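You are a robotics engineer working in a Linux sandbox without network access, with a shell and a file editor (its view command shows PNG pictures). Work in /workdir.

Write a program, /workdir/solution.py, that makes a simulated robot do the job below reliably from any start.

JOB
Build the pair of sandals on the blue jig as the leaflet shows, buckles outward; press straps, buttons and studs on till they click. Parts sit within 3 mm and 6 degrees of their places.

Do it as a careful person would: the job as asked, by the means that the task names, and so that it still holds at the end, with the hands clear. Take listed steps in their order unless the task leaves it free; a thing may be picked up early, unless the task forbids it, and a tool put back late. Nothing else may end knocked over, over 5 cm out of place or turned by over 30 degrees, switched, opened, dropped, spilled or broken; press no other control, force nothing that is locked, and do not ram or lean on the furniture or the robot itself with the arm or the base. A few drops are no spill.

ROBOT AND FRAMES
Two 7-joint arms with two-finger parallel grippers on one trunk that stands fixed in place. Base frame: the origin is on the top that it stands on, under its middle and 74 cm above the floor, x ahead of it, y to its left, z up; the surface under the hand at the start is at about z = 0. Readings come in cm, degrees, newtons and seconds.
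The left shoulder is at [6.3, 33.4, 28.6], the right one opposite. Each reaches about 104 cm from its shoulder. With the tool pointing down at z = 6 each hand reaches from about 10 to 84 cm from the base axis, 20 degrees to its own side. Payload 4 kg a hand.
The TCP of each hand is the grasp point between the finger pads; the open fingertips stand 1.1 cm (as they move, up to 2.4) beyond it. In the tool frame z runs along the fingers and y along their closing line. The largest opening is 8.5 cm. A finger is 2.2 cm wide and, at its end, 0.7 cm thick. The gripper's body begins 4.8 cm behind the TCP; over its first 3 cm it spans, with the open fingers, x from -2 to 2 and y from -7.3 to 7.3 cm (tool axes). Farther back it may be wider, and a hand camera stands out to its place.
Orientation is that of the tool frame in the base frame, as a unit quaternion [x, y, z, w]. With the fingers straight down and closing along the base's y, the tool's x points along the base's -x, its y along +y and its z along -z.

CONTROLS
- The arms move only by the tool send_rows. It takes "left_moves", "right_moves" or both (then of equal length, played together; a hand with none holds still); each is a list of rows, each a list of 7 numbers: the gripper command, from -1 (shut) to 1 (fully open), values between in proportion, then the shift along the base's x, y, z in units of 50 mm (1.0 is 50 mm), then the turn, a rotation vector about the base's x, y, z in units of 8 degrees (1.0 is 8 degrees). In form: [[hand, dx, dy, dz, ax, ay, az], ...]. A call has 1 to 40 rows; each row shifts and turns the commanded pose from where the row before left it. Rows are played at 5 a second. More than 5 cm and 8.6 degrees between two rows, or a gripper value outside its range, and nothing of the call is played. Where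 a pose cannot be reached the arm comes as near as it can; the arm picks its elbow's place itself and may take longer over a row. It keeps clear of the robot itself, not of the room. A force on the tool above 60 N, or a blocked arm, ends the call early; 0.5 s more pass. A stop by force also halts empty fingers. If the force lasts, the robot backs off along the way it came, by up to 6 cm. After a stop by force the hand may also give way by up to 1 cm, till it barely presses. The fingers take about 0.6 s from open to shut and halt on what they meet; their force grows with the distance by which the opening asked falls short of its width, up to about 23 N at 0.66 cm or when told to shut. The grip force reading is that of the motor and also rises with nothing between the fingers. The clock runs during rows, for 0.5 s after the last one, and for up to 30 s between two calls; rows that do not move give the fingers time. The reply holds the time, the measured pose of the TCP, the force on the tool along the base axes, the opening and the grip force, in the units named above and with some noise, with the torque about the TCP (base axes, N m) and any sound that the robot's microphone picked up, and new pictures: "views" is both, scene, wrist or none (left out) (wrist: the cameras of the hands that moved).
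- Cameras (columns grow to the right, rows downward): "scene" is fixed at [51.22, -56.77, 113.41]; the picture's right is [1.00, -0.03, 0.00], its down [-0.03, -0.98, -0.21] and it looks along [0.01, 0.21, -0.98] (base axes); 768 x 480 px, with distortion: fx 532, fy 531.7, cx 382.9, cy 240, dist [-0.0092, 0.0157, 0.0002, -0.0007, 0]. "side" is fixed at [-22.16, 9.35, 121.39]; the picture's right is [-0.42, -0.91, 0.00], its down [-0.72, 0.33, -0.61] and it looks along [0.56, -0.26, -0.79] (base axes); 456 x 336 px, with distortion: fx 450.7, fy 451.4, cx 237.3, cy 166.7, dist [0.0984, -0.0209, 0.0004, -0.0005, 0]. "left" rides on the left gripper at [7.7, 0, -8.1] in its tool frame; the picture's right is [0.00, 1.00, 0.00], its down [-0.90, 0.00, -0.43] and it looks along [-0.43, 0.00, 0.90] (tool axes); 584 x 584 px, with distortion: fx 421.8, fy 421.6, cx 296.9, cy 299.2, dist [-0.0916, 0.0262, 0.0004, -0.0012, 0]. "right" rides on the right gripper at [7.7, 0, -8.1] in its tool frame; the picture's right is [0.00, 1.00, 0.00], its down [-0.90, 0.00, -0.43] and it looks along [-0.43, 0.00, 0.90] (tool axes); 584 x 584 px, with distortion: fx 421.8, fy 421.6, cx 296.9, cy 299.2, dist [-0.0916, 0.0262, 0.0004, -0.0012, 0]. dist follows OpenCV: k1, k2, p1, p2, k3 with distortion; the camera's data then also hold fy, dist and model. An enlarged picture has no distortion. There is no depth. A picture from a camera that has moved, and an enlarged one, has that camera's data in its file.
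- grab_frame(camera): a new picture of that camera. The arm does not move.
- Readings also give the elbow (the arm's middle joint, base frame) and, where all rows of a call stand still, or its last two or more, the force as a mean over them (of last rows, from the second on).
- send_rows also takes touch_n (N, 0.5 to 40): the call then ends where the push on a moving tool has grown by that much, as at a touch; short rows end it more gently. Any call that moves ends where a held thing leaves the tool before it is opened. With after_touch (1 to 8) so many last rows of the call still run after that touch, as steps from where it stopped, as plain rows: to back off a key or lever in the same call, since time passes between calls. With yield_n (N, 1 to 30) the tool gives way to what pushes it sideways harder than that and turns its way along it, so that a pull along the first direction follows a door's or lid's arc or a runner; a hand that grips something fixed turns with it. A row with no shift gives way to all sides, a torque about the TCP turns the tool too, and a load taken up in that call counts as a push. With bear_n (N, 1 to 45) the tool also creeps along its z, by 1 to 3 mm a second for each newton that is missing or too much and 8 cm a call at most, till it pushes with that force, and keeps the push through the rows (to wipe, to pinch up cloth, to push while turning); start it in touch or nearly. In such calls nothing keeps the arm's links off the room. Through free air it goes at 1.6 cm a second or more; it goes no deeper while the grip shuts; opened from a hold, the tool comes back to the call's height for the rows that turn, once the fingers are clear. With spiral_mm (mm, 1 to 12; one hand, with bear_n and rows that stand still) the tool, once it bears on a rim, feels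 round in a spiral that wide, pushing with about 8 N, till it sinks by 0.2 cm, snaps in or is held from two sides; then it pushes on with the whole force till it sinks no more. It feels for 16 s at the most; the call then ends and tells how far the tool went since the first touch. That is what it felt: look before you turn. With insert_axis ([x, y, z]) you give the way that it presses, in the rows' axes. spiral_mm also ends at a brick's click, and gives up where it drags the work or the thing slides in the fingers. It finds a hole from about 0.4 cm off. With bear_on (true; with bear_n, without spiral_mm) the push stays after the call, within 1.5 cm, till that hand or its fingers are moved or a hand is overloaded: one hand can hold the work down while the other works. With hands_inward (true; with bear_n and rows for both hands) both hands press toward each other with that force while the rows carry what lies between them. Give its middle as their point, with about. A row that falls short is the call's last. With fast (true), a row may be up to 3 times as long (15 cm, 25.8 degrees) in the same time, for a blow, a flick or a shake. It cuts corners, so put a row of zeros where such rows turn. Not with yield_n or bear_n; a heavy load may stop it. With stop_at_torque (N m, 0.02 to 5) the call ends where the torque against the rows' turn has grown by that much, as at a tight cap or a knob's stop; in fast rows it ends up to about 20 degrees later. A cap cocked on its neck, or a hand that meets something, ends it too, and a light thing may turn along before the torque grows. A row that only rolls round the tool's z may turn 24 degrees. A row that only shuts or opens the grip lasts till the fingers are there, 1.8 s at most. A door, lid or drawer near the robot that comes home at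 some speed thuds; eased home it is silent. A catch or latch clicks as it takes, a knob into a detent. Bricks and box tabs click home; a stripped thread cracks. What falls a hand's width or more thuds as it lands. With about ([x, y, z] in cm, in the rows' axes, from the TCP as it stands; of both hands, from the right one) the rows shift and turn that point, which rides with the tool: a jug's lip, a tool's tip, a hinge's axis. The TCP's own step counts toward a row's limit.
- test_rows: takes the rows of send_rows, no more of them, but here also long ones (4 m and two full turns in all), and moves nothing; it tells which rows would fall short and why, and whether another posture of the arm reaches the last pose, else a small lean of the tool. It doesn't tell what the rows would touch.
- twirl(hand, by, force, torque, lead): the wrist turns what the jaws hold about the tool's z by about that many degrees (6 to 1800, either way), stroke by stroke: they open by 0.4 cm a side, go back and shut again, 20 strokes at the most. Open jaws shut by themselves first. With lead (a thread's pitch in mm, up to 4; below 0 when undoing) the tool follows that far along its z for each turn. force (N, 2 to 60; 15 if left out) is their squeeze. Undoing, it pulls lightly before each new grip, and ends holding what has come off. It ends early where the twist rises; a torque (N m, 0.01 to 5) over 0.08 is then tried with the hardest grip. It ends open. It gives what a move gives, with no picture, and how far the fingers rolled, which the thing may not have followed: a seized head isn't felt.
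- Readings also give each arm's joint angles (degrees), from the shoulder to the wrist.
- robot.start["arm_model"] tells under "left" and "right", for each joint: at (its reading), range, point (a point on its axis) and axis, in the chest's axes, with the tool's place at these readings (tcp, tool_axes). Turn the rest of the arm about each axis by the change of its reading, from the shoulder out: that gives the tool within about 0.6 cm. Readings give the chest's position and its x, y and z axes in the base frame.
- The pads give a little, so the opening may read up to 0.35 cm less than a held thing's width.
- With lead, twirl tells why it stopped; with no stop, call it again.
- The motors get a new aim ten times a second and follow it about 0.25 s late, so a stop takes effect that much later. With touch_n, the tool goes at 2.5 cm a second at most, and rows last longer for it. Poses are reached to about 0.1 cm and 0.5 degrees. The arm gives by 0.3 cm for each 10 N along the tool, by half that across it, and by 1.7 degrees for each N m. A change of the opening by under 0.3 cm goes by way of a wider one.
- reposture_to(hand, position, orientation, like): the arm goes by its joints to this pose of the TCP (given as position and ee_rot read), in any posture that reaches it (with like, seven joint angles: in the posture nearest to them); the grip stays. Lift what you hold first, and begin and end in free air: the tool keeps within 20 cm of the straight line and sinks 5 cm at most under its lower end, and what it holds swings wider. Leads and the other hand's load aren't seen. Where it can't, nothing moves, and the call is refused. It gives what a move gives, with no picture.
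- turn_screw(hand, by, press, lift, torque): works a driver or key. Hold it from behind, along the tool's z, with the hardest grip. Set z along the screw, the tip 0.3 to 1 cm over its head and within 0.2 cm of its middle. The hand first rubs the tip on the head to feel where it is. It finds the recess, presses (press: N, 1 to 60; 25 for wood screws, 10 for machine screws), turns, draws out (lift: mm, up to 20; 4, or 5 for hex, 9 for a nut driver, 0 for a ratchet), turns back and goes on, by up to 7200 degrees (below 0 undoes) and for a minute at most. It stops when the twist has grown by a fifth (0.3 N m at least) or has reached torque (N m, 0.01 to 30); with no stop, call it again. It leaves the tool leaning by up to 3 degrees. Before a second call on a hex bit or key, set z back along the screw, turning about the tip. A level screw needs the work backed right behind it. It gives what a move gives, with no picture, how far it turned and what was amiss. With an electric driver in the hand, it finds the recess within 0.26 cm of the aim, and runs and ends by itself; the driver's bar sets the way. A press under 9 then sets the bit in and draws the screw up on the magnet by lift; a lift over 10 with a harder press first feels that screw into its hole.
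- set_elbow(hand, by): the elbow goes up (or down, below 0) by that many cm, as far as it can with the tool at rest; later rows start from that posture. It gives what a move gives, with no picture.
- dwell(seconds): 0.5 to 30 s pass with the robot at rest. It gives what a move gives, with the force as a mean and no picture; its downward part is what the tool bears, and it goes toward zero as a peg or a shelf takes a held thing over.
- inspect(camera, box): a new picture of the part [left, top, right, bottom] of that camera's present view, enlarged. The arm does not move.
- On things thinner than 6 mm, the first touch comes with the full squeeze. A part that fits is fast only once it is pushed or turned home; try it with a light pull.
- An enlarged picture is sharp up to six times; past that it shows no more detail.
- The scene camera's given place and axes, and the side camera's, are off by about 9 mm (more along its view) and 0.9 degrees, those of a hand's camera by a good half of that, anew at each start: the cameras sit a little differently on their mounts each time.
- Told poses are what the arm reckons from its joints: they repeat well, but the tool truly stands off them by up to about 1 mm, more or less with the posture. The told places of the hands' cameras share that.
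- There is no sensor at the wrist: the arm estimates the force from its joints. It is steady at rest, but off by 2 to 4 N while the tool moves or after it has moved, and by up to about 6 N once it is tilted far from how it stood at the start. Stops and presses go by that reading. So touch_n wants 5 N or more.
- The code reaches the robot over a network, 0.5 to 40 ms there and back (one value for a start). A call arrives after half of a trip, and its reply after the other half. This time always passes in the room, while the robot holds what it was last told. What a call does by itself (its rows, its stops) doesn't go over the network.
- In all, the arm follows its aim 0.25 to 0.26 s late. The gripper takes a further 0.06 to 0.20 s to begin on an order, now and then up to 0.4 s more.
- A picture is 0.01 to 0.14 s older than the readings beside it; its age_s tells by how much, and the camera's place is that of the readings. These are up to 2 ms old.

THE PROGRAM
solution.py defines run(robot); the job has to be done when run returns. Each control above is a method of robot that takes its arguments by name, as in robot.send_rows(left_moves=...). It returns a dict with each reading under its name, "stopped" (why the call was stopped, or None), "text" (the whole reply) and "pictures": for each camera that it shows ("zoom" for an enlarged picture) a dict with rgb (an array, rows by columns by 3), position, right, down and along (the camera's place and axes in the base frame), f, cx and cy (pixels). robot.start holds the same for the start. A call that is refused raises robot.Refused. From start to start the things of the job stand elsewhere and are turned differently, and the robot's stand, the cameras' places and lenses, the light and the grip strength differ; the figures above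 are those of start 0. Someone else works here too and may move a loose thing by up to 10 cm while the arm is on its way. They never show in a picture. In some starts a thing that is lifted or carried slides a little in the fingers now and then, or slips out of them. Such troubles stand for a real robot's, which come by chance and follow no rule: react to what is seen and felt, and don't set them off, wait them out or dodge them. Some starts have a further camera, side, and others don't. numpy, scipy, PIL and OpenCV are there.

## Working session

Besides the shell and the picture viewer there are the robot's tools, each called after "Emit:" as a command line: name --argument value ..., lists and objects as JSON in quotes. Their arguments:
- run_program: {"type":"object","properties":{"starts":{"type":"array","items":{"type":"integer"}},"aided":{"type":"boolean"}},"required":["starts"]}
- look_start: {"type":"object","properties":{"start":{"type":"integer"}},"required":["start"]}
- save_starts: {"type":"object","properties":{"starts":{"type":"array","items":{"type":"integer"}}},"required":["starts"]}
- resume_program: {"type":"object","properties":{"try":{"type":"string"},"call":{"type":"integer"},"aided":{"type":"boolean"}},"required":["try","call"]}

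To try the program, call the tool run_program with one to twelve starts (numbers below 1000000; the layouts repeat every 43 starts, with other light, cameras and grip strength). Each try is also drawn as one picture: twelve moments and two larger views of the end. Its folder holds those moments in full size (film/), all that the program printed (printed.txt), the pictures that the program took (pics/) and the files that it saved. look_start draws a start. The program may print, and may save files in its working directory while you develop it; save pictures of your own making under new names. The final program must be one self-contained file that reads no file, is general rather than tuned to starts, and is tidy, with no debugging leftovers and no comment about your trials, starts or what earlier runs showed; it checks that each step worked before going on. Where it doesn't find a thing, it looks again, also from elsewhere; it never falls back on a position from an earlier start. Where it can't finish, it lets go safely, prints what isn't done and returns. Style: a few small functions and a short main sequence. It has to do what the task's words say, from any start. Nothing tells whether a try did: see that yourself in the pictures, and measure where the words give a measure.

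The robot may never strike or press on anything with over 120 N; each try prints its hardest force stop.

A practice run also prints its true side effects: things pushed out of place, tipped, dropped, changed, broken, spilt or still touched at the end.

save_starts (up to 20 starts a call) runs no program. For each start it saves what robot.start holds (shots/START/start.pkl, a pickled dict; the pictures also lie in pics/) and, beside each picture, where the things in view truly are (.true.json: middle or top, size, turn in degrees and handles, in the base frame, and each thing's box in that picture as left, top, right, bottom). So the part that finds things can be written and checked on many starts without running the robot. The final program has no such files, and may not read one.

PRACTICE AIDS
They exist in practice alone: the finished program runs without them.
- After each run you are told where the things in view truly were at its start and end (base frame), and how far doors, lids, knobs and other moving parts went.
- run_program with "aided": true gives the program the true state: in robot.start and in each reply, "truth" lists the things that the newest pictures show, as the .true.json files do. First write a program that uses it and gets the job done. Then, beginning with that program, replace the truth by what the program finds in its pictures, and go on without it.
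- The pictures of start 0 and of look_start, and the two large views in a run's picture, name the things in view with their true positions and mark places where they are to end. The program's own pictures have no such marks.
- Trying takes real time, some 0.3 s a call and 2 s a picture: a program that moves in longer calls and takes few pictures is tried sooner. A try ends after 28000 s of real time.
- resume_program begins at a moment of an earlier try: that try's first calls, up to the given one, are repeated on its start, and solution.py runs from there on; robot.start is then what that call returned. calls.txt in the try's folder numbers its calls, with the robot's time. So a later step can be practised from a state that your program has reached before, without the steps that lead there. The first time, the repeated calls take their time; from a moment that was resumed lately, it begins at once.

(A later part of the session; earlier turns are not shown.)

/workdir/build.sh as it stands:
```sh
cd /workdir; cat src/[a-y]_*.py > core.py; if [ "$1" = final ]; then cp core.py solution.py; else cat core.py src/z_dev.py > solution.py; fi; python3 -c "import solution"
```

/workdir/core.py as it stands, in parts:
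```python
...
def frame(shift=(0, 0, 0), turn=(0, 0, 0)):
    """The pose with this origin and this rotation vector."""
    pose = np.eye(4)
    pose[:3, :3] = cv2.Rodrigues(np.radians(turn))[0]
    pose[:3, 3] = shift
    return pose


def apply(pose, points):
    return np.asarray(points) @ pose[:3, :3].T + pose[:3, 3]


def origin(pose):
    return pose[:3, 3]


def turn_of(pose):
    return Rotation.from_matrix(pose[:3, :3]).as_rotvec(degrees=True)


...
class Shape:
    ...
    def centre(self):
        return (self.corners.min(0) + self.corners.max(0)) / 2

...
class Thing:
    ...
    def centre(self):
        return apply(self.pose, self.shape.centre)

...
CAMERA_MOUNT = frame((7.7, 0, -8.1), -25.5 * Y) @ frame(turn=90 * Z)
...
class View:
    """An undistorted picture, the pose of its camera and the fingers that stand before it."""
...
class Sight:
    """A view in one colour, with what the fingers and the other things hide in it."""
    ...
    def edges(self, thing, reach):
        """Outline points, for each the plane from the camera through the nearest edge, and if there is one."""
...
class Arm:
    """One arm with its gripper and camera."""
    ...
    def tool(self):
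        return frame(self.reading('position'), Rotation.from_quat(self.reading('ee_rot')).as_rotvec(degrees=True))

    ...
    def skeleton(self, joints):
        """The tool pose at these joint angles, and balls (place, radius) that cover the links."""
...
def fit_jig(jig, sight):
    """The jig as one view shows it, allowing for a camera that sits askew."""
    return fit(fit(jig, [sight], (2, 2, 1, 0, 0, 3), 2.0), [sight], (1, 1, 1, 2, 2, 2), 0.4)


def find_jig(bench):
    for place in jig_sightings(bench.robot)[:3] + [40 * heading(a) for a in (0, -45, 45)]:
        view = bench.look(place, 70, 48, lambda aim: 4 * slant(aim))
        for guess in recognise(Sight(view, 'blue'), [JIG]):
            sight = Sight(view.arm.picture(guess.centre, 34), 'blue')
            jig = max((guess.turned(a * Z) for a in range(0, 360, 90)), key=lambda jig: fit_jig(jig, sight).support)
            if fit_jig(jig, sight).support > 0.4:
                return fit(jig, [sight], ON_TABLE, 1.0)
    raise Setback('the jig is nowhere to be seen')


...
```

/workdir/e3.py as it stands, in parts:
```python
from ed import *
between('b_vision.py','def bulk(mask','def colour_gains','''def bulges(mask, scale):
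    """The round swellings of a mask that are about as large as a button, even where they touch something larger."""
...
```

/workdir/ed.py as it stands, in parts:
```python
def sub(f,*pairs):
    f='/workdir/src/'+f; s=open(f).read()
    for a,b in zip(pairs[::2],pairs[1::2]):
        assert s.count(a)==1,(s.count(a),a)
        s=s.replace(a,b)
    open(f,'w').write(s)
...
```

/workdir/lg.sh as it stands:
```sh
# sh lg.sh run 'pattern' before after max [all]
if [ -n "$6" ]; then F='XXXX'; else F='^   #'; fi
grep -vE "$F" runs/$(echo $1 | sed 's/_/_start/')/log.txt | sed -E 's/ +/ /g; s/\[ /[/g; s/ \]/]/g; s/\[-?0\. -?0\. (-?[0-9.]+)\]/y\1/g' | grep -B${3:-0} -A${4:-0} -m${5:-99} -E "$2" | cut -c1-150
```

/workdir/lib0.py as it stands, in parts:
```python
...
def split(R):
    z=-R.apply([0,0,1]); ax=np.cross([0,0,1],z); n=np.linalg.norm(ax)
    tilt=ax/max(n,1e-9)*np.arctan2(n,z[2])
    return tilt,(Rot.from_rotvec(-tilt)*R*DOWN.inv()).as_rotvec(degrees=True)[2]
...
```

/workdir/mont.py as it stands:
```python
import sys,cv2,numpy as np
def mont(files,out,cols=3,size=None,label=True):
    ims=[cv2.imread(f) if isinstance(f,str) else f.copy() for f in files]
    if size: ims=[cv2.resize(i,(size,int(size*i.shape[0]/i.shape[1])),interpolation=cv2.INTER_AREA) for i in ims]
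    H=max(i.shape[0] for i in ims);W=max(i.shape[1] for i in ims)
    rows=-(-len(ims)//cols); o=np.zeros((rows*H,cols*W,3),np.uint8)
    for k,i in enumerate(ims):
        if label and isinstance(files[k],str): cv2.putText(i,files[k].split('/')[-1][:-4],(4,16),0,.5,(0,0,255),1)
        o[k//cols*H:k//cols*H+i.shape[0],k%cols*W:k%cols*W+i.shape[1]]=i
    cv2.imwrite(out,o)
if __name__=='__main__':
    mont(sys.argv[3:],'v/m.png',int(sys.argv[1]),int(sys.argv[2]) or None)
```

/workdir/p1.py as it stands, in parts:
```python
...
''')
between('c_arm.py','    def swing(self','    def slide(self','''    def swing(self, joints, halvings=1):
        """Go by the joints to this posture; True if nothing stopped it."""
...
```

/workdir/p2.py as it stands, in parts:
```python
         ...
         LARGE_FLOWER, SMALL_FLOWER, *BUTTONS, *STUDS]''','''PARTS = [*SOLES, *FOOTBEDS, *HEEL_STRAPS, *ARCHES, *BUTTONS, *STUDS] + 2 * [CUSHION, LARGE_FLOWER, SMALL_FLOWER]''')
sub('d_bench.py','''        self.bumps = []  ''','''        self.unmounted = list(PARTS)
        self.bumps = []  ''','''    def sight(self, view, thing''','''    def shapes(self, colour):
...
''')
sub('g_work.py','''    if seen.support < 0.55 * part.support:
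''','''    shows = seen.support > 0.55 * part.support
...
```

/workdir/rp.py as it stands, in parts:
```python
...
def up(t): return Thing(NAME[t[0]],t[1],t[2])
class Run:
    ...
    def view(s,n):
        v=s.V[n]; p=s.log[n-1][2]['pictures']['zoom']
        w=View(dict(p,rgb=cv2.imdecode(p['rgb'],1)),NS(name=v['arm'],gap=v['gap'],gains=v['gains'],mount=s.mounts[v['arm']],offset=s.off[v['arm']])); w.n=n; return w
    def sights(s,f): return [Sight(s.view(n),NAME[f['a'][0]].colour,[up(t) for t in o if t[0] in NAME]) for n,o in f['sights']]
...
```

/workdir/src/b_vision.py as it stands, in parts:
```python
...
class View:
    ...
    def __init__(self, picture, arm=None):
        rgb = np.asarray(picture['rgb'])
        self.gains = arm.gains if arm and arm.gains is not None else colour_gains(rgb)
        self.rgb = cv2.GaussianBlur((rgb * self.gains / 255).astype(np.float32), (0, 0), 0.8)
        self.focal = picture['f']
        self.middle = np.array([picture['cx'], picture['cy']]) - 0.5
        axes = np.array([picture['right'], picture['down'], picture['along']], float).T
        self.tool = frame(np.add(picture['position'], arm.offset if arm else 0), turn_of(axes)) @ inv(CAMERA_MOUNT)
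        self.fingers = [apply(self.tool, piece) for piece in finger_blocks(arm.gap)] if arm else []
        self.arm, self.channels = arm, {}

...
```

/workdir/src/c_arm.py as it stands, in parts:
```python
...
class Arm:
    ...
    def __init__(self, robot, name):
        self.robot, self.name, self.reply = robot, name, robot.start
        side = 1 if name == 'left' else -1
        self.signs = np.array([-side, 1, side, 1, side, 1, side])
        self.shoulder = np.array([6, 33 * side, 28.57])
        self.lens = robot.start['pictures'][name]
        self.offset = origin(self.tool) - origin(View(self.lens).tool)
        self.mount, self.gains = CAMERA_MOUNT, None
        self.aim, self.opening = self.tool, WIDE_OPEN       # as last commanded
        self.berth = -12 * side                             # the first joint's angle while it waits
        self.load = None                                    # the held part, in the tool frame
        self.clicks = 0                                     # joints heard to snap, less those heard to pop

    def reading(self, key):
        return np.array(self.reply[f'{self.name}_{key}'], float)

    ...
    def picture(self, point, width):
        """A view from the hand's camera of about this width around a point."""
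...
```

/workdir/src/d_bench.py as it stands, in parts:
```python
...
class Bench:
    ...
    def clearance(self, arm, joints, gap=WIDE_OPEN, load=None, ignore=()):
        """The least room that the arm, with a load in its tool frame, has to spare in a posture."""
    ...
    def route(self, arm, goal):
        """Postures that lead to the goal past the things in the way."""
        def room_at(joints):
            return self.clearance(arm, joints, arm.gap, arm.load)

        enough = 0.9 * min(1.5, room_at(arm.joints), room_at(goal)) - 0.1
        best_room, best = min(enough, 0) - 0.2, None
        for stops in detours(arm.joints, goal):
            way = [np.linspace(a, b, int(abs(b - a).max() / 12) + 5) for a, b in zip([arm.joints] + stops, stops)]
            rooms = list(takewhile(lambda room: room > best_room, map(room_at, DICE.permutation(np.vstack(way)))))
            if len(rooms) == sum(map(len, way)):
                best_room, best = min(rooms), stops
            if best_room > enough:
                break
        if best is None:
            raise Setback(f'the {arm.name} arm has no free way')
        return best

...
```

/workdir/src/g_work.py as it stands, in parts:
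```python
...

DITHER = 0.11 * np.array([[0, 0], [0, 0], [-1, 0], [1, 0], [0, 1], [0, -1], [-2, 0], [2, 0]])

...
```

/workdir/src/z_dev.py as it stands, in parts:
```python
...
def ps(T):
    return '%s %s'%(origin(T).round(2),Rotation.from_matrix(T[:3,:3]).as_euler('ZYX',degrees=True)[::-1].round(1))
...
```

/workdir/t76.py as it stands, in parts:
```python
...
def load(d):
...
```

```bash
cd /workdir && cat > t80.py <<'E'
from rp import *
import sys
r=Run('023_start44')
for h,m in r.mounts.items(): print(h,S.ps(inv(CAMERA_MOUNT)@m))
for n in (302,307,312,317,322,389,394,399,404,409,563,568,573,583,588):
    rep=r.log[n-1][2]
    print('#',n, rep.get('left_position'))
    for f in r.fits:
        if f['n']==n:
            t=up(f['b']); 
            T=[x for x in rep['truth'] if 'centre' in x and norm(np.array(x['centre'])-t.centre)<1.2]
            print('  ',f['who'],t.shape.name,t.centre.round(2),[(x['name'] if 'name' in x else '',(np.array(x['centre'])-t.centre).round(2),x.get('tilt')) for x in T])
E
python3 t80.py; sh lg.sh 023_44 '#503 ' 10 6 1 all
```

```text
left [-0.25  0.83  0.51] [-0.3 -0.4  0. ]
right [ 0.1   0.04 -0.53] [-0.2 -0.   0.1]
# 302 None
   check_load left middle strap [ 48.82 -23.82   6.84] [('left middle strap', array([-0.22,  0.02,  0.06]), 0)]
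   aim_at left sole [ 49.44 -23.21   1.9 ] [('left sandal sole', array([-0.04,  0.01,  0.3 ]), 0), ('left footbed', array([-0.04,  0.11,  1.1 ]), 0)]
# 307 None
   check_load left middle strap [ 48.95 -23.88   6.89] [('left middle strap', array([-0.25,  0.08,  0.01]), 0)]
   aim_at left sole [ 49.46 -23.21   1.89] [('left sandal sole', array([-0.06,  0.01,  0.31]), 0), ('left footbed', array([-0.06,  0.01,  1.11]), 0)]
# 312 None
   check_load left middle strap [ 48.94 -23.85   6.85] [('left middle strap', array([-0.24,  0.05,  0.05]), 0)]
   aim_at left sole [ 49.46 -23.22   1.9 ] [('left sandal sole', array([-0.06,  0.02,  0.3 ]), 0), ('left footbed', array([-0.06,  0.02,  1.1 ]), 0)]
# 317 None
   check_load left middle strap [ 48.95 -23.83   6.89] [('left middle strap', array([-0.25,  0.03,  0.01]), 0)]
   aim_at left sole [ 49.46 -23.22   1.91] [('left sandal sole', array([-0.06,  0.02,  0.29]), 0), ('left footbed', array([-0.06,  0.02,  1.09]), 0)]
# 322 None
   check_load left middle strap [ 48.95 -23.83   6.9 ] [('left middle strap', array([-0.25,  0.03,  0.  ]), 0)]
   aim_at left sole [ 49.46 -23.23   1.91] [('left sandal sole', array([-0.06,  0.03,  0.29]), 0), ('left footbed', array([-0.06,  0.03,  1.09]), 0)]
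# 389 None
   check_load left toe strap [ 52.3  -20.41   6.58] [('left toe strap', array([-0.2 ,  0.01,  0.02]), 0)]
   aim_at left sole [ 49.45 -23.21   1.87] [('left sandal sole', array([-0.15,  0.01,  0.33]), 0), ('left footbed', array([-0.05,  0.01,  1.13]), 0)]
# 394 None
   check_load left toe strap [ 52.4  -20.47   6.57] [('left toe strap', array([-0.2 ,  0.07,  0.03]), 1)]
   aim_at left sole [ 49.45 -23.2    1.86] [('left sandal sole', array([-0.05, -0.  ,  0.34]), 0), ('left footbed', array([-0.05, -0.  ,  1.14]), 0)]
# 399 None
   check_load left toe strap [ 52.42 -20.46   6.62] [('left toe strap', array([-0.22,  0.06,  0.08]), 1)]
   aim_at left sole [ 49.47 -23.2    1.86] [('left sandal sole', array([-0.07,  0.  ,  0.34]), 0), ('left footbed', array([-0.07,  0.  ,  1.14]), 0)]
# 404 None
   check_load left toe strap [ 52.44 -20.52   6.59] [('left toe strap', array([-0.24,  0.02,  0.11]), 0)]
   aim_at left sole [ 49.46 -23.22   1.85] [('left sandal sole', array([-0.06,  0.02,  0.35]), 0), ('left footbed', array([-0.06,  0.02,  1.15]), 0)]
# 409 None
   check_load left toe strap [ 52.39 -20.49   6.59] [('left toe strap', array([-0.29,  0.09,  0.11]), 0)]
   aim_at left sole [ 49.46 -23.19   1.85] [('left sandal sole', array([-0.06, -0.01,  0.35]), 0), ('left footbed', array([-0.06, -0.01,  1.15]), 0)]
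# 563 None
   check_load large flower [ 52.55 -20.5    8.81] [('large flower', array([-0.15, -0.  , -0.01]), 0)]
   aim_at left toe strap [ 52.39 -20.35   4.7 ] [('left toe strap', array([-0.19,  0.05,  0.  ]), 0)]
# 568 None
   check_load large flower [ 52.5  -20.58   8.83] [('large flower', array([-0.1 , -0.02,  0.07]), 0)]
   aim_at left toe strap [ 52.38 -20.35   4.7 ] [('left toe strap', array([-0.18,  0.05,  0.  ]), 0)]
# 573 None
   check_load large flower [ 52.44 -20.52   8.87] [('large flower', array([-0.14, -0.08,  0.03]), 0)]
   aim_at left toe strap [ 52.38 -20.34   4.7 ] [('left toe strap', array([-0.18,  0.04,  0.  ]), 0)]
# 583 None
   check_load large flower [ 52.55 -20.56   8.81] [('large flower', array([-0.15, -0.04,  0.09]), 0)]
   aim_at left toe strap [ 52.4  -20.33   4.7 ] [('left toe strap', array([-0.2 ,  0.03,  0.  ]), 0)]
# 588 None
   check_load large flower [ 52.46 -20.56   8.86] [('large flower', array([-0.16, -0.04,  0.04]), 0)]
   aim_at left toe strap [ 52.37 -20.36   4.7 ] [('left toe strap', array([-0.17,  0.06,  0.  ]), 0)]
 #493 t840 send r p[75.97 -44.9 2.57] F[1. 0. 2.] gap 4.32 
 #494 t842 send r p[75.99 -44.89 2.42] F[1. 1. 4.] gap 4.32 
 #495 t842 send r p[75.97 -44.89 2.42] F[0. 1. 3.] gap 4.32 
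 #496 t844 send r p[75.97 -44.91 2.56] F[-4. -0. 2.] gap 3.20 
 load #497 [0.23 -0.03 0.] y0.1 0.98
 #498 t846 send r p[71.05 -40.79 13.06] F[1. 1. 0.] gap 3.20 
 #499 t848 send r p[60.55 -50.81 7.37] F[0. 1. 0.] gap 3.20 
 #500 t850 repo r p[60.56 -50.93 7.47] F[2. 0. 2.] gap 3.20 [-8 44 -1 93 38 38 99] 
 #501 t852 send r p[49.87 -53.98 3.4] F[-0. 2. 1.] gap 3.20 
 #502 t853 repo r p[49.82 -54.04 3.42] Fy-0. gap 3.20 [-20 46 -2 94 20 46 108] 
 #503 t854 send r p[45.37 -53.55 3.07] F[1. 0. -0.] gap 0.00 stopped in row 5 (right hand): the force on the tool passed its limit at 60 N (the readin
 #504 t856 send r p[45.36 -53.56 3.1] Fy0. gap 8.51 
 #505 t857 send r p[45.36 -53.56 3.1] Fy0. gap 8.51 
Setback: the large flower slipped out of the fingers.
 #506 t859 repo r p[47.25 -46.39 18.] F[1. -0. 0.] gap 8.51 [-4 29 -1 97 24 63 108] 
 #508 t862 repo r p[45.41 -63.92 15.53] F[3. 3. 2.] gap 8.51 [-52 57 0 56 -22 99 78] 
 see #509 #507 large flower (1.00) -> large flower [45.87 -52.8 -0.] y-0.1 0.97 cpu 0.2
```

```bash
cd /workdir && sed -n '560,566p' runs/023_start44/calls.txt | cut -c1-150; ls runs/023_start44 runs | head -30 | tr '\n' ' '; grep -l spiral *.py src*/*.py 2>/dev/null | head; sh lg.sh 023_44 'MISS #578' 0 28 1 all | grep -E 'TOUCH|INS'; grep -n -i 'flower' src/a_shapes.py
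```

```text
560 963.0 s reposture_to
561 963.1 s inspect
562 964.7 s send_rows
563 964.8 s inspect
564 966.0 s send_rows
565 968.1 s send_rows
566 969.0 s send_rows
runs: 003_start2 004_start20 005_start20 006_start20 007_start0 008_start0 008_start23 009_start0 009_start28 009_start9 010_start0 010_start28 010_start9 011_start20 012_start0 012_start1 012_start3 012_start4 012_start6 012_start7 013_start4 014_start4 015_start0 015_start3 015_start6 015_start7 016_start14 016_start15 016_start16  INS large flower MISS #578 [0.01 -0.06] 1.70/-2
 #585 t989 send l p[52.35 -20.4 10.13] F[-2. -0. 0.] gap 3.20 TOUCH
 INS large flower MISS #583 [0. -0.05] 1.69/0
 #590 t994 send l p[52.52 -20.51 10.12] F[-2. 0. 2.] gap 3.20 TOUCH
 INS large flower MISS #588 [-0. -0.02] 1.68/2
 #595 t999 send l p[52.37 -20.64 10.13] F[-3. 2. 1.] gap 3.20 TOUCH
 INS large flower MISS #593 [-0.04 -0.03] 1.69/1
 #600 t1004 send l p[52.5 -20.26 10.14] F[-2. 3. 1.] gap 3.20 TOUCH
 INS large flower MISS #598 [-0.02 -0.02] 1.70/1
270:def flower_shape(name, colour, radius):
304:LARGE_FLOWER = flower_shape('large flower', 'white', 1.7)
305:SMALL_FLOWER = flower_shape('small flower', 'purple', 1.2)
308:PARTS = [*SOLES, *FOOTBEDS, *HEEL_STRAPS, *ARCHES, *BUTTONS, *STUDS] + 2 * [CUSHION, LARGE_FLOWER, SMALL_FLOWER]
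```

```bash
cd /workdir && sed -n '225,310p' src/a_shapes.py; cat > solution.py <<'E'
import numpy as np
def run(robot):
    r=robot.start; pos=np.array(r['left_position']); st={'aim':pos.copy(),'r':r}
    def go(p,pace=0.4,**k):
        d=np.array(p)-st['aim']; n=int(np.linalg.norm(d)/pace)+1
        r=robot.send_rows(left_moves=[[-1,*(d/n/5),0,0,0]]*n+[[-1,0,0,0,0,0,0]],**k)
        st['aim']=np.array(r['left_position']) if r['stopped'] else np.array(p); st['r']=r; return r
    c=np.array([52.38,-20.47])
    for dy in (0.21,0.14,0.07,0,-0.07):
        out=[]
        for dx in (-0.28,-0.21,-0.14,-0.07,0):
            p=c+[dx,dy]
            go([*p,10.45]); r=go([*p,9.7],0.15,touch_n=7); q=r['left_position']
            out.append('%5.2f %5.2f %5.2f|'%(q[0]-c[0],q[1]-c[1],q[2]))
            go([*st['aim'][:2],10.5])
        print(' '.join(out),r['left_finger_gap'])
    for d in ((0,0),(0.1,-0.1),(-0.3,-0.1)):
        p=c+d; go([*p,10.45]); go([*p,10.2])
        r=robot.send_rows(left_moves=[[-1,0,0,0,0,0,0]]*2,bear_n=8,spiral_mm=4,views='wrist'); q=np.array(r['left_position']); st['aim']=q
        print(d,(q[:2]-c).round(2),q[2],r['time'],r['stopped'],[l for l in r['text'].split('\n') if l and not l.startswith(('left_','right_','time','chest','truth'))][:4])
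        go([*q[:2],10.5])
E
```

```text
def sole_shape():
    loop = smooth_loop(SOLE_LINE, 1.7, 200)
    slots = [oblong([x, y, 1.7], 0.46, 1.6, 0.12) for x, y in SLOTS] + [oblong([-0.035, -8.381, 1.7], 1.3, 0.46, 0.12)]
    rims = np.vstack([rim(loop - 0.05 * Z)] + [rim(slot[::-1]) for slot in slots])
    grips = [Grip((0.02, y, 1.15), 0, 6.1, 0.55) for y in (-3, -4.3)]
    grips.append(Grip((0, 3.95, 1.15), -7, 7.8, 0.55, risk=150, mounts=False))
    grips += [replace(grip, point=grip.point + 0.3 * Z, depth=0.25, risk=grip.risk + 120) for grip in grips]
    return Shape('right sole', 'white', slabs(loop), rims, grips)


def footbed_shape():
    loop = smooth_loop(BED_LINE, 0.6, 240)
    x, y = loop[:, 0], loop[:, 1]
    loop[:, 0] = np.clip(x, np.where(y < 0.85, -2.01, x), np.where(y < 0, 2.19, np.inf))
    holes = circle(1.19, POCKET + 0.6 * Z, 48), circle(0.37, [-0.24, 6.51, 0.6], 16)
    rims = np.vstack([rim(loop, 0.6)] + [rim(hole[::-1], 0.6) for hole in holes])
    grips = [Grip((0.04, -3.4, 0.45), 0, 4.15, 0.3), Grip((0.07, 3.75, 0.45), -9, 5.9, 0.3, risk=100, mounts=False)]
    return Shape('right footbed', 'teal', slabs(loop), rims, grips, levels=(1.7, 0.0))


def arch_shape(name, half_span, crown, post):
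    x, z = half_oval(2.66)
    x, z = np.r_[1, x, -1], np.r_[1.35, 1.73 + (crown - 1.73) * z, 1.35]
    foot = np.array([half_span, -0.405, 0])
    solids = band(np.outer(x, foot) + np.outer(z, Z), Y, 1.8)
    solids += [leg(foot, X, Y, 1.48, 1.35), leg(-foot, X, Y, 1.48, 1.35), lathe((0.7, crown), (0.7, crown + 0.25)),
               lathe((0.24, crown + 0.25), (0.24, post - 0.2), (0.17, post))]
    skew = np.degrees(np.arctan2(foot[1], foot[0]))
    grips = [Grip((0.14, 0, 1.95), 0, 2 * half_span + 0.61, 0.65),
             Grip((0, 0, crown - 0.1), 90 + skew, 1.8, 0.7, risk=20, mounts=False)]
    grips += [Grip((0, 0, crown + 0.7), a, 0.48, 0.25, risk=150, mounts=False, leans=(0, 30)) for a in range(0, 180, 6)]
    return Shape(name, 'pink', solids, grips=grips + leg_grips(foot, 0.3), buckle=foot + [0.25, 0, 1.95])


def heel_shape():
    x, y = half_oval(2.14)
    foot, back = np.array([2.42, -0.26, 0]), np.array([-0.015, -3.3, 0])
    path = np.vstack([foot + 0.75 * Y, np.c_[2.41 * x, -0.64 - 2.66 * y, 0 * x], 0.75 * Y - foot]) + 4.4 * Z
    solids = band(path, Z, 1.6) + [leg(foot, X, Y, 1.48, 4.4), leg(-foot, X, Y, 1.48, 4.4), leg(back, Y, X, 1.18, 4.4)]
    grips = [Grip((0.14, -0.2, 4.4), 0, 5.44, 1.6)]
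    grips += [Grip(path[k], 10 - 10 * k, 0.5, 0.6, risk=100, mounts=False) for k in (6, 8, 10, 12, 14, 16, 19)]
    return Shape('right heel strap', 'pink', solids, grips=grips + leg_grips(foot, 1.6), buckle=foot + [0.25, 0, 4.4])


def flower_shape(name, colour, radius):
    reach, petal, profile = 0.635 * radius, 0.365 * radius, ((0.94, 0), (1, 0.12), (1, 0.35), (0.9, 0.5))
    solids = [np.vstack([circle(k * petal, k * reach * heading(a) + z * Z) for k, z in profile]) for a in range(0, 360, 60)]
    grips = [Grip(0.2 * Z, a, 1.83 * radius + 0.05, 0.22, reach + 0.3) for a in (30, 90, 150)]
    grips += [Grip(0.2 * Z, a, 2 * radius, 0.22, risk=120) for a in (0, 60, 120)]
    return Shape(name, colour, solids + [lathe((reach, 0), (reach, 0.5))], grips=grips, period=60, levels=(1.7, 0.0),
                 under_edge=(0.92 * radius, 0.965 * radius))


def round_shape(name, colour, grip_height, under_edge, profile):
    width = 2 * max(radius for radius, _ in profile)
    grips = [Grip(grip_height * Z, a, width, 0.25) for a in range(0, 180, 15)]
    return Shape(name, colour, [lathe(*profile)], grips=grips, period=30, under_edge=under_edge)


def cap_shape(name, colour, radius):
    profile = (radius, 0), (radius, 0.85), (0.83 * radius, 1.08), (0.3 * radius, 1.21)
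    return round_shape(name, colour, 0.55, (0.42, 0.2), profile)


def pair(shape):
    return shape.mirrored, shape


WALL = Shape('wall', 'green', [block((-150, 0, -50), (150, 30, 150))], rim(oblong([0, 50, 0], 100, 100, 3))[-31:-1])
LEAFLET = Shape('leaflet', 'white', [block((-21.6, 0, -14), (21.6, 30.5, 0.4))], rim(oblong([0, 14.85, 0], 42, 29.7, 3)))
JIG = jig_shape()
SOLES = pair(sole_shape())
CUSHION = round_shape('heel cushion', 'amber', 1.0, (0.9, 1.02), ((1.0, 0), (1.105, 0.25), (1.105, 1.13), (0.5, 1.29)))
FOOTBEDS = pair(footbed_shape())
HEEL_STRAPS = pair(heel_shape())
MIDDLE_STRAPS = pair(arch_shape('right middle strap', 2.465, 5.77, 6.7))
TOE_STRAPS = pair(arch_shape('right toe strap', 3.255, 4.27, 6.2))
ARCHES = MIDDLE_STRAPS + TOE_STRAPS
LARGE_FLOWER = flower_shape('large flower', 'white', 1.7)
SMALL_FLOWER = flower_shape('small flower', 'purple', 1.2)
BUTTONS = cap_shape('yellow button', 'amber', 0.7), cap_shape('green button', 'green', 0.7)
STUDS = cap_shape('yellow stud', 'amber', 1.0), cap_shape('green stud', 'green', 1.0)
PARTS = [*SOLES, *FOOTBEDS, *HEEL_STRAPS, *ARCHES, *BUTTONS, *STUDS] + 2 * [CUSHION, LARGE_FLOWER, SMALL_FLOWER]
```

Emit:
resume_program --try "023_start44" --call 563 --aided true

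```text
start 44: the program ran to its end; ended at 1128 s after 87 calls; force stops 1, the hardest at 60 N; side effects: sd daisy l is still touched; picture: runs/024_start44/film.png
truly, at the start (base frame, cm): left sandal sole middle [38.2, -14.0, 1.2], turned -42.0 degrees; left footbed middle [31.1, -4.2, 2.0], turned -66.0 degrees; heel cushion middle [67.4, -12.3, 0.6], turned 165.0 degrees; large flower middle [39.4, 7.7, 2.0], turned -45.0 degrees; small flower middle [35.1, 11.9, 2.0], turned -45.0 degrees; right sandal sole middle [47.1, -50.0, 1.2], turned 50.0 degrees; right footbed middle [77.1, -51.5, 2.0], turned -50.0 degrees; heel cushion middle [68.7, -22.5, 0.6], turned -75.0 degrees; large flower middle [89.0, -40.4, 2.0], turned -7.0 degrees; small flower middle [95.0, -41.1, 2.0], turned -7.0 degrees; left toe strap middle [20.8, -35.6, 3.1], turned -2.0 degrees; left middle strap middle [15.7, -10.7, 3.4], turned 82.0 degrees; left heel strap middle [34.7, -37.8, 2.6], turned 100.0 degrees; flower button middle [55.6, -0.7, 0.6], turned -140.0 degrees; strap stud middle [50.0, 3.1, 0.6], turned -64.0 degrees; right toe strap middle [76.8, -26.3, 3.1], turned 96.0 degrees
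truly, at the end (base frame, cm): left sandal sole middle [49.3, -23.1, 2.3], turned -43.0 degrees; left footbed middle [49.3, -23.1, 3.1], turned -43.0 degrees; heel cushion middle [45.3, -27.3, 2.9], turned -178.0 degrees; large flower middle [52.1, -21.3, 7.8], turned 64.0 degrees; small flower middle [35.1, 11.9, 2.0], turned -45.0 degrees; right sandal sole middle [58.2, -31.9, 2.2], turned -45.0 degrees; right footbed middle [58.2, -32.0, 3.0], turned -45.0 degrees; heel cushion middle [54.0, -36.1, 2.7], turned -64.0 degrees; large flower middle [55.8, -52.7, 1.6], turned 152.0 degrees; small flower middle [95.0, -41.1, 2.0], turned -7.0 degrees; left toe strap middle [52.0, -19.9, 4.8], turned -44.0 degrees; left middle strap middle [48.7, -23.4, 5.1], turned -43.0 degrees; left heel strap middle [44.9, -27.5, 4.4], turned -44.0 degrees; flower button middle [55.6, -0.7, 0.6], turned -140.0 degrees; strap stud middle [50.0, 3.1, 0.6], turned -64.0 degrees; right toe strap middle [61.2, -29.1, 4.7], turned -45.0 degrees
-0.23  0.15 10.12| -0.26  0.17 10.12| -0.13  0.17  9.77| -0.13  0.16  9.87|  0.03  0.15 10.12| 3.2
-0.27  0.08 10.15| -0.21  0.12 10.15| -0.18  0.17 10.04| -0.08  0.15 10.05| -0.08  0.12 10.09| 3.2
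-0.28  0.01 10.16| -0.26 -0.01 10.17| -0.18  0.05 10.21| -0.09 -0.01 10.27|  0.01  0.07 10.29| 3.2
-0.27 -0.03 10.31| -0.25 -0.05 10.41| -0.16 -0.05 10.47| -0.10 -0.08 10.46| -0.03 -0.02 10.48| 3.2
-0.28 -0.10 10.56| -0.20 -0.09 10.63| -0.21 -0.12 10.65|  0.02 -0.10 10.90|  0.03 -0.11 10.91| 0.51
(0, 0) [0.15 0.12] 10.86 1088.3 None ["left joints allow a turn about the tool's z of: [120.0, -240.0]", 'the left tool went since the first touch: [0.06, 0.19, -0.03]', 'stops so far: 1, the hardest at 60 N']
(0.1, -0.1) [ 0.1  -0.24] 10.79 1107.8 None ["left joints allow a turn about the tool's z of: [120.0, -240.0]", 'the left tool went since the first touch: [-0.02, -0.28, -0.05]', 'stops so far: 1, the hardest at 60 N']
(-0.3, -0.1) [-0.38 -0.38] 10.87 1127.5 None ["left joints allow a turn about the tool's z of: [120.0, -240.0]", 'the left tool went since the first touch: [-0.44, -0.17, 0.09]', 'stops so far: 1, the hardest at 60 N']
```

```bash
cd /workdir && sh build.sh && cat > t81.py <<'E'
from rp import *
import sys
def scan(name,verbose=False):
    start,log=pickle.load(open(f'runs/{name}/log.pkl','rb'))
    last=start; out={'left':[],'right':[]}
    off={h:np.array(start[h+'_position'])-origin(View(start['pictures'][h]).tool) for h in out}
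    for n,(k,kw,r) in enumerate(log,1):
        if isinstance(r,str): continue
        if k!='inspect': last=r; continue
        h=kw['camera']; p=r['pictures']['zoom']
        axes=np.array([p['right'],p['down'],p['along']],float).T
        vt=frame(np.add(p['position'],off[h]),turn_of(axes))@inv(CAMERA_MOUNT)
        at=frame(last[h+'_position'],Rotation.from_quat(last[h+'_ee_rot']).as_rotvec(degrees=True))
        out[h].append(np.r_[n,origin(vt)-origin(at),origin(inv(at)@vt),turn_of(inv(at)@vt)])
    for h in out:
        a=np.array(out[h])
        print(name,h,'off',off[h].round(2),'base',a[:,1:4].mean(0).round(2),a[:,1:4].std(0).round(2),'tool',a[:,4:7].mean(0).round(2),a[:,4:7].std(0).round(2),a[:,7:].mean(0).round(2))
        if verbose: print(a[::4].round(2))
for n in sys.argv[1:]: scan(n)
E
python3 t81.py 023_start44 023_start47 023_start48 023_start50 023_start53 023_start58 023_start62
```

```text
023_start44 left off [ 0.17  0.11 -0.05] base [ 0.13 -0.13  0.01] [0.1  0.07 0.04] tool [ 0.15 -0.11  0.01] [0.1  0.07 0.03] [-0.05  0.06 -0.03]
023_start44 right off [ 0.03 -0.    0.02] base [-0.01  0.01 -0.  ] [0.02 0.02 0.02] tool [-0.01 -0.   -0.01] [0.03 0.02 0.02] [ 0.01 -0.02 -0.02]
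023_start47 left off [ 0.03 -0.08 -0.12] base [-0.01 -0.   -0.01] [0.02 0.02 0.03] tool [-0.02  0.01 -0.  ] [0.03 0.02 0.02] [-0.02  0.02 -0.  ]
023_start47 right off [-0.01  0.    0.01] base [ 0.01 -0.01  0.01] [0.02 0.02 0.02] tool [-0.01 -0.   -0.01] [0.02 0.02 0.02] [0. 0. 0.]
023_start48 left off [ 0.03  0.07 -0.13] base [ 0.    0.01 -0.02] [0.02 0.02 0.02] tool [-0.01 -0.01  0.01] [0.03 0.02 0.02] [0.01 0.   0.03]
023_start48 right off [-0.05 -0.01 -0.03] base [-0.04  0.01 -0.04] [0.02 0.02 0.02] tool [-0.01 -0.02  0.03] [0.03 0.04 0.02] [-0.05  0.06  0.02]
023_start50 left off [ 0.03  0.06 -0.15] base [-0.01 -0.03 -0.02] [0.02 0.02 0.02] tool [-0.01  0.    0.02] [0.03 0.03 0.02] [ 0.01  0.02 -0.  ]
023_start50 right off [-0.01 -0.04 -0.02] base [-0.01 -0.02 -0.03] [0.02 0.02 0.02] tool [-0.01  0.01  0.02] [0.03 0.03 0.02] [-0.04  0.02 -0.01]
023_start53 left off [-0.02 -0.05 -0.11] base [ 0.01  0.03 -0.  ] [0.02 0.02 0.02] tool [-0.01 -0.02 -0.01] [0.03 0.02 0.02] [ 0.02 -0.01  0.1 ]
023_start53 right off [-0.01 -0.    0.  ] base [-0.01 -0.01 -0.  ] [0.02 0.02 0.02] tool [-0.01 -0.01 -0.01] [0.02 0.02 0.02] [0.01 0.01 0.09]
023_start58 left off [ 0.06  0.12 -0.12] base [0.01 0.03 0.02] [0.01 0.01 0.02] tool [-0.    0.   -0.03] [0.02 0.02 0.02] [-0.01 -0.02 -0.  ]
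023_start58 right off [-0.01 -0.04  0.02] base [-0.03 -0.01 -0.01] [0.02 0.02 0.02] tool [-0.02  0.01  0.  ] [0.02 0.03 0.02] [-0.02  0.01  0.03]
023_start62 left off [-0.03  0.05 -0.11] base [ 0. -0. -0.] [0.02 0.02 0.01] tool [-0.01 -0.   -0.  ] [0.02 0.02 0.01] [ 0.01 -0.01  0.01]
023_start62 right off [0.02 0.   0.  ] base [-0.02  0.01  0.  ] [0.02 0.02 0.02] tool [-0.01 -0.01 -0.01] [0.02 0.02 0.02] [0.01 0.   0.04]
```

```bash
cd /workdir && cat >> t81.py <<'E'
if len(sys.argv)==1:
    scan('023_start44',True)
    s,l=pickle.load(open('runs/023_start44/log.pkl','rb'))
    for h in ('left','right'): print(s[h+'_position'],s[h+'_ee_rot'],s[h+'_joint angles'],{k:v for k,v in s['pictures'][h].items() if k!='rgb'})
E
python3 t81.py | grep -v '^$' | awk 'NR<26 || /position/' | cut -c1-420
```

```text
023_start44 left off [ 0.17  0.11 -0.05] base [ 0.13 -0.13  0.01] [0.1  0.07 0.04] tool [ 0.15 -0.11  0.01] [0.1  0.07 0.03] [-0.05  0.06 -0.03]
[[ 31.     0.01  -0.11   0.03   0.04  -0.1    0.     0.08   0.18  -0.06]
 [ 39.     0.31  -0.01   0.11   0.31   0.01   0.1   -0.05  -0.05  -0.11]
 [290.     0.36  -0.02   0.02   0.36  -0.03  -0.02  -0.08  -0.16   0.01]
 [312.     0.04  -0.12  -0.02   0.06  -0.11   0.01   0.02   0.12  -0.11]
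 [377.     0.16  -0.18   0.01   0.17  -0.16  -0.01  -0.05   0.04   0.08]
 [394.     0.04  -0.12  -0.01   0.06  -0.11   0.01  -0.07   0.13  -0.03]
 [419.     0.19  -0.2    0.03   0.21  -0.13  -0.12  -0.11   0.04   0.04]
 [435.     0.09  -0.15  -0.06   0.1   -0.15   0.03  -0.09   0.09   0.06]
 [448.    -0.    -0.05   0.01   0.01  -0.04  -0.01   0.07   0.12  -0.01]
 [550.    -0.01  -0.07  -0.     0.03  -0.06   0.    -0.03   0.18   0.07]
 [568.     0.11  -0.18  -0.01   0.14  -0.16   0.01  -0.14   0.03  -0.07]
 [588.     0.11  -0.18  -0.01   0.14  -0.15   0.01  -0.15   0.05  -0.1 ]
 [610.     0.18  -0.17  -0.06   0.18  -0.17   0.07  -0.14   0.05   0.07]
 [817.     0.07  -0.19   0.05   0.14  -0.15  -0.02  -0.15   0.16   0.06]]
023_start44 right off [ 0.03 -0.    0.02] base [-0.01  0.01 -0.  ] [0.02 0.02 0.02] tool [-0.01 -0.   -0.01] [0.03 0.02 0.02] [ 0.01 -0.02 -0.02]
[[   3.     -0.04    0.03   -0.01   -0.03    0.04    0.     -0.08    0.13   -0.1 ]
 [  10.     -0.02    0.     -0.04   -0.      0.03    0.03   -0.08    0.12   -0.04]
 [  18.      0.02    0.04   -0.02   -0.04   -0.      0.02   -0.01    0.11   -0.04]
 [  26.     -0.03   -0.     -0.01   -0.04   -0.01    0.      0.03   -0.08   -0.04]
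 [  52.     -0.03    0.01   -0.03   -0.03    0.01    0.03   -0.09   -0.08   -0.09]
 [  70.     -0.04    0.05   -0.03   -0.07    0.     -0.03   -0.07   -0.03   -0.15]
 [  80.     -0.02    0.01    0.01   -0.01   -0.03   -0.01    0.05   -0.11   -0.1 ]
 [  94.     -0.04   -0.     -0.01   -0.04    0.01    0.01   -0.07   -0.14    0.08]
 [ 102.      0.01   -0.03    0.01    0.01    0.02   -0.02    0.     -0.13    0.08]
[54.27, -1.75, 33.31] [0.001, 1.0, 0.001, 0.0] [33.1, 42.9, -7.9, 38.7, 5.4, 98.7, 142.1] {'position': array([46.42, -1.85, 41.48]), 'right': array([ 0.,  1., -0.]), 'down': array([ 0.9 , -0.  ,  0.43]), 'along': array([ 0.43, -0.  , -0.9 ]), 'f': 421.8, 'cx': 296.9, 'cy': 299.2, 'fy': 421.6, 'dist': array([-0.09,  0.03,  0.  , -0.  ,  0.  ]), 'model': 'radial', 'age_s': 0.03}
[44.85, -43.76, 32.78] [0.0, 1.0, 0.0, 0.0] [31.0, 19.8, 65.6, 89.3, -18.2, 82.6, -144.4] {'position': array([ 37.13, -43.75,  40.87]), 'right': array([-0.,  1., -0.]), 'down': array([0.9 , 0.  , 0.43]), 'along': array([ 0.43, -0.  , -0.9 ]), 'f': 421.8, 'cx': 296.9, 'cy': 299.2, 'fy': 421.6, 'dist': array([-0.09,  0.03,  0.  , -0.  ,  0.  ]), 'model': 'radial', 'age_s': 0.014}
```

```bash
cd /workdir && python3 t81.py $(ls runs | grep -E '^(01[6-9]|02[0-3])') 2>&1 | python3 -c "
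import sys,re
n=0
for l in sys.stdin:
    v=[float(x) for x in re.findall(r'-?\d+\.\d*',l)]; n+=1
    if len(v)<9 or max(map(abs,v[3:6]))>0.05 or max(v[6:9])>0.04: print(l[:150].rstrip())
print(n)"
```

```text
Traceback (most recent call last):
  File "/workdir/t81.py", line 19, in <module>
    for n in sys.argv[1:]: scan(n)
                           ~~~~^^^
  File "/workdir/t81.py", line 17, in scan
    print(name,h,'off',off[h].round(2),'base',a[:,1:4].mean(0).round(2),a[:,1:4].std(0).round(2),'tool',a[:,4:7].mean(0).round(2),a[:,4:7].std(0).roun
                                              ~^^^^^^^
IndexError: too many indices for array: array is 1-dimensional, but 2 were indexed
53
```

```bash
cd /workdir && cat > t82.py <<'E'
from rp import *
import sys
from scipy.optimize import least_squares
def lastpos(r,n,h):
    for k,kw,rep in r.log[:n-1][::-1]:
        if k!='inspect' and not isinstance(rep,str): return np.array(rep[h+'_position'])
res=[]
for name in sys.argv[1:]:
    r=Run(name)
    fj=[f for f in r.fits if f['who']=='find_jig'][0]; jig=up(fj['b'])
    for h in ('left','right'):
        ns=sorted({f['n'] for f in r.fits if f['who']=='fit_jig' and f['n']>fj['n'] and r.V[f['n']]['arm']==h})
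        marks=[]
        for n in ns:
            v=r.view(n); s=Sight(v,'blue')
            with contextlib.redirect_stdout(io.StringIO()): seen=fit_jig(jig,s)
            p,pl,fo=s.edges(seen,0.1)
            t2=v.tool.copy(); t2[:3,3]=lastpos(r,n,h)
            marks.append(((v.tool,t2),apply(inv(seen.pose),p[fo]),pl[fo]@v.pose[:3,:3]))
        out=[]
        for k in 0,1:
            def misses(x):
                m,pose=CAMERA_MOUNT@frame(x[:3],x[3:6]),jig.pose@frame((*x[6:8],0),x[8]*Z)
                return np.concatenate([(apply(inv(t[k]@m)@pose,p)*pl).sum(1) for t,p,pl in marks])
            o=least_squares(misses,np.zeros(9)); out.append(np.sqrt(np.mean(o.fun**2)))
        res.append(out); print(name,h,np.round(np.array(out)*10,3))
print(np.mean(res,0)*10)
E
python3 t82.py 023_start44 023_start47 023_start48 023_start50 023_start53 023_start58 023_start62 023_start66
```

```text
023_start44 left [0.24 0.27]
023_start44 right [0.23 0.24]
023_start47 left [0.23 0.2 ]
023_start47 right [0.35 0.42]
023_start48 left [0.27 0.28]
023_start48 right [0.22 0.23]
023_start50 left [0.54 0.53]
023_start50 right [0.27 0.36]
023_start53 left [0.29 0.25]
023_start53 right [0.28 0.27]
023_start58 left [0.29 0.3 ]
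023_start58 right [0.24 0.2 ]
023_start62 left [0.35 0.36]
023_start62 right [0.41 0.5 ]
023_start66 left [0.23 0.22]
023_start66 right [0.22 0.23]
[0.29 0.3 ]
```

```bash
cd /workdir && cat > t83.py <<'E'
from rp import *
import sys
low=[];looks=[]
for name in sys.argv[1:]:
    start,log=pickle.load(open(f'runs/{name}/log.pkl','rb'))
    arms={h:Arm(NS(start=start),h) for h in ('left','right')}; last=start
    for n,(k,kw,r) in enumerate(log,1):
        if isinstance(r,str) or k=='inspect': continue
        if k=='reposture_to':
            a=arms[kw['hand']]; a.reply=last; q0=a.joints; a.reply=r; q1=a.joints
            z=[a.skeleton(q)[0][2,3] for q in np.linspace(q0,q1,12)]
            low.append((round(min(z),1),round(z[0],1),round(z[-1],1),name,n,a.gap))
            if n<len(log) and log[n][0]=='inspect' and a.gap>8.3: looks.append((round(z[-1],1),name,n))
        last=r
print(len(low)); print(*sorted(low)[:25],sep='\n'); print(sorted(looks)[:8])
E
python3 t83.py $(ls runs | grep -E '^(02[23])') | sed 's/np.float64//g'
```

```text
5076
((3.1), (3.1), (18.0), '023_start44', 506, 8.5)
((3.1), (9.9), (5.0), '023_start44', 734, 8.5)
((3.3), (3.3), (3.3), '023_start44', 502, 3.2)
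((5.0), (5.0), (16.3), '023_start44', 735, 8.5)
((5.9), (5.9), (6.0), '022_start59', 391, 5.51)
((6.7), (6.8), (6.7), '022_start59', 393, 5.51)
((6.7), (12.8), (12.3), '023_start51', 77, 8.5)
((7.1), (7.2), (7.1), '023_start47', 200, 2.21)
((7.2), (7.4), (7.2), '023_start47', 202, 2.21)
((7.2), (15.4), (12.2), '023_start69', 112, 8.5)
((7.3), (7.3), (7.5), '023_start44', 500, 3.2)
((7.3), (7.3), (16.0), '022_start43', 43, 8.5)
((7.3), (7.3), (54.8), '023_start58', 29, 8.5)
((7.3), (19.7), (7.3), '023_start58', 27, 8.5)
((7.3), (22.1), (7.3), '022_start43', 41, 8.5)
((7.4), (7.4), (17.6), '023_start51', 43, 8.5)
((7.4), (7.4), (18.4), '023_start62', 42, 8.5)
((7.4), (21.1), (7.4), '023_start62', 40, 8.5)
((7.4), (21.3), (7.4), '023_start51', 41, 8.5)
((7.5), (7.5), (11.8), '023_start53', 48, 8.5)
((7.5), (7.5), (18.1), '022_start58', 48, 8.5)
((7.5), (21.0), (7.5), '022_start58', 45, 8.5)
((7.5), (21.1), (7.5), '023_start53', 45, 8.5)
((7.6), (7.6), (7.8), '023_start44', 524, 3.2)
((7.9), (7.9), (22.8), '023_start48', 42, 8.5)
[((7.3), '022_start43', 41), ((7.3), '023_start58', 27), ((7.4), '023_start51', 41), ((7.4), '023_start62', 40), ((7.5), '022_start58', 45), ((7.5), '023_start53', 45), ((7.9), '022_start28', 30), ((7.9), '022_start49', 27)]
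```

```bash
cd /workdir && rm -rf src_023 && cp -r src src_023 && python3 - <<'E'
from ed import *
sub('b_vision.py',"""        self.tool = frame(np.add(picture['position'], arm.offset if arm else 0), turn_of(axes)) @ inv(CAMERA_MOUNT)
""","""        self.tool = frame(picture['position'], turn_of(axes)) @ inv(CAMERA_MOUNT)
        if arm:
            self.tool[:3, 3] = arm.reading('position')
""")
sub('c_arm.py',"""        self.offset = origin(self.tool) - origin(View(self.lens).tool)
""","")
sub('g_work.py',"[-2, 0], [2, 0]])","[-2, 0], [2, 0], [0, 2], [0, -2]])")
sub('d_bench.py',"""        \"\"\"Postures that lead to the goal past the things in the way.\"\"\"
        def room_at(joints):
            return self.clearance(arm, joints, arm.gap, arm.load)

""","""        \"\"\"Postures that lead to the goal past the things in the way, and without dipping toward the table.\"\"\"
        def room_at(joints):
            return min(self.clearance(arm, joints, arm.gap, arm.load), arm.skeleton(joints)[0][2, 3] - floor)

        floor = min(arm.tool[2, 3], arm.skeleton(goal)[0][2, 3], 11) - 3
""")
E
python3 - <<'E'
import re
s=open('/workdir/rp.py').read()
s=s.replace("offset=s.off[v['arm']]","reading=lambda k:next(np.array(q[v['arm']+'_'+k]) for a,_,q in s.log[:n-1][::-1] if a!='inspect' and not isinstance(q,str))")
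open('/workdir/rp.py','w').write(s)
E
grep -n "offset" mc.py sim*.py t43.py t40.py t76.py 2>/dev/null | head; sh build.sh; cat t43.py | head -50; ls t*.py | tr '\n' ' '; sed -n '95,200p' src/a_shapes.py
```

```text
t76.py:17:        pickle.dump((r.start,s,[(r.log[n-1][2]['pictures']['zoom'],dict(name=r.V[n]['arm'],gap=r.V[n]['gap'],gains=r.V[n]['gains'],mount=r.mounts[r.V[n]['arm']],offset=r.off[r.V[n]['arm']])) for n in ns]),open(c,'wb'))
from sn import *
from why import why,parts_of
CASES=(('016_28',[2.56,-44.48,2]),('016_24',[92.63,-35.08,2]),('016_23',[18.96,-40.77,2]),('016_28',[0.75,24.3,2]),('016_9',[-4.57,25.5,2]),('016_24',[59.8,32,1]),('016_9',[15.26,-10.16,1]),('016_2',[103.6,-37.4,1]),('016_14',[32.89,28.91,1]),('016_20',[40.48,-19.5,1]))
def case(name,pt):
    SN=pickle.load(open('runs/'+name.replace('_','_start')+'/snap.pkl','rb'))
    k=min(range(len(SN)),key=lambda i:norm(SN[i]['loose'][SN[i]['part']][1][:2,3]-pt[:2]))
    b,part,seat=restore(name,k)
    for a in b.arms: b.choose_berth(a)
    return b,part,seat
if __name__=='__main__':
  for c in CASES[:5]:
    b,part,seat=case(*c); why(b,part); print([ps(inv(b.jig.pose)@f.pose) for f in b.fixtures[4:6]])
  st=b.robot.start; print([j for j in st['arm_model']['left']['range']])
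t1.py t10.py t11.py t12.py t13.py t14.py t15.py t16.py t17.py t18.py t19.py t2.py t20.py t21.py t22.py t23.py t24.py t25.py t26.py t27.py t28.py t29.py t3.py t30.py t31.py t32.py t33.py t34.py t35.py t4.py t40.py t41.py t42.py t43.py t44.py t45.py t46.py t47.py t48.py t49.py t5.py t50.py t51.py t52.py t53.py t54.py t55.py t56.py t57.py t58.py t59.py t6.py t60.py t61.py t62.py t63.py t64.py t65.py t66.py t67.py t68.py t69.py t7.py t70.py t71.py t72.py t73.py t74.py t75.py t76.py t77.py t78.py t79.py t8.py t80.py t81.py t82.py t83.py t9.py 

# ---------------------------------------------------------------- the parts

@dataclass
class Grip:
    """Where the fingers take a part, in the part's own frame."""
    point: tuple            # midway between the spots that the pads bear on
    angle: float            # heading of the closing line
    width: float
    depth: float            # how far below the point the fingertips reach
    span: float = 0.0       # over what length the pads have to bear
    risk: float = 0.0       # a cost for grips that are second choice
    mounts: bool = True     # False: good only for bringing the part nearer
    leans: tuple = (0, 181)     # how far the part may be tipped over


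@dataclass(eq=False)
class Shape:
    """A kind of thing. Its frame lies under it, y toward the toe, x outward on the right foot."""
    name: str
    colour: str
    solids: list                # convex pieces, as their corners
    rims: np.ndarray = None     # edges of a flat top; without them the silhouette is used
    grips: list = field(default_factory=list)
    period: float = 360         # a turn by this much changes nothing
    levels: tuple = (0.0,)      # heights at which it is laid out
    buckle: np.ndarray = None
    under_edge: tuple = None    # radii just on and just off the flat underside of a round part

    @cached_property
    def corners(self):
        return np.vstack(self.solids)

    @cached_property
    def centre(self):
        return (self.corners.min(0) + self.corners.max(0)) / 2

    @cached_property
    def size(self):
        return np.ptp(self.corners, axis=0)

    @cached_property
    def boxes(self):
        """Low and high corners of boxes that cover the thing and the space under it as it is laid out."""
        pieces = [self.corners] if self.rims is None else self.solids
        return np.array([[piece.min(0) - self.levels[0] * Z, piece.max(0)] for piece in pieces])

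    @cached_property
    def mirrored(self):
        flip = np.array([-1, 1, 1])
        return replace(
            self, name=self.name.replace('right', 'left'),
            solids=[solid * flip for solid in self.solids],
            rims=None if self.rims is None else self.rims * np.r_[flip, flip, 1],
            grips=[replace(g, point=g.point * flip, angle=-g.angle) for g in self.grips],
            buckle=None if self.buckle is None else self.buckle * flip)


def rim(loop, wall=0.0, offset=0.0):
    """Rows of point, outward normal and depth of like-coloured wall; holes run clockwise."""
    outward = unit(np.cross(np.roll(loop, -1, 0) - np.roll(loop, 1, 0), Z))
    return np.c_[loop + offset * outward, outward, np.full(len(loop), wall)]


def oblong(centre, width, length, spacing):
    corners = centre + np.array([[1, -1, 0], [1, 1, 0], [-1, 1, 0], [-1, -1, 0]]) * [width / 2, length / 2, 0]
    return np.vstack([np.linspace(a, b, round(norm(b - a) / spacing), endpoint=False)
                      for a, b in zip(corners, np.roll(corners, -1, 0))])


def slabs(loop):
    """Convex slices of the body under a flat outline."""
    cuts = loop[:, 1].max() * np.sin(np.radians(range(-90, 91, 20)))
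    tops = [loop[(loop[:, 1] > a - 0.2) & (loop[:, 1] < b + 0.2)] for a, b in zip(cuts, cuts[1:])]
    return [np.vstack([top, top * [1, 1, 0]]) for top in tops]


def section(centre, across, along, width, thickness=0.35, bevel=0.09):
    """The bevelled cross-section of a strap."""
    return np.array([centre + i * (thickness / 2 - a) * across + j * (width / 2 - b) * along
                     for i, j, (a, b) in product((1, -1), (1, -1), ((bevel, 0), (0, bevel)))])


def band(path, along, width):
    across = unit(np.cross(np.gradient(path, axis=0), along))
    cuts = [section(point, normal, along, width) for point, normal in zip(path, across)]
    return [np.vstack(pair) for pair in zip(cuts, cuts[1:])]


def leg(foot, across, along, width, height):
    return np.vstack([section(foot, across, along, width - 0.18, 0.18, 0.04),
                      section(foot + 0.25 * Z, across, along, width),
                      section(foot + height * Z, across, along, width)])


def leg_grips(foot, height):
    """Pinches on either leg of a strap that has fallen over."""
    return [Grip(side * foot + height * Z, angle, width, 0.5, risk=250, mounts=False, leans=(45, 135))
            for side in (1, -1) for angle, width in ((0, 0.4), (90, 1.5))]


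def half_oval(power):
    angle = np.linspace(0, np.pi, 19)
    radius = (abs(np.cos(angle)) ** power + np.sin(angle) ** power) ** (-1 / power)
    return radius * np.cos(angle), radius * np.sin(angle)
```

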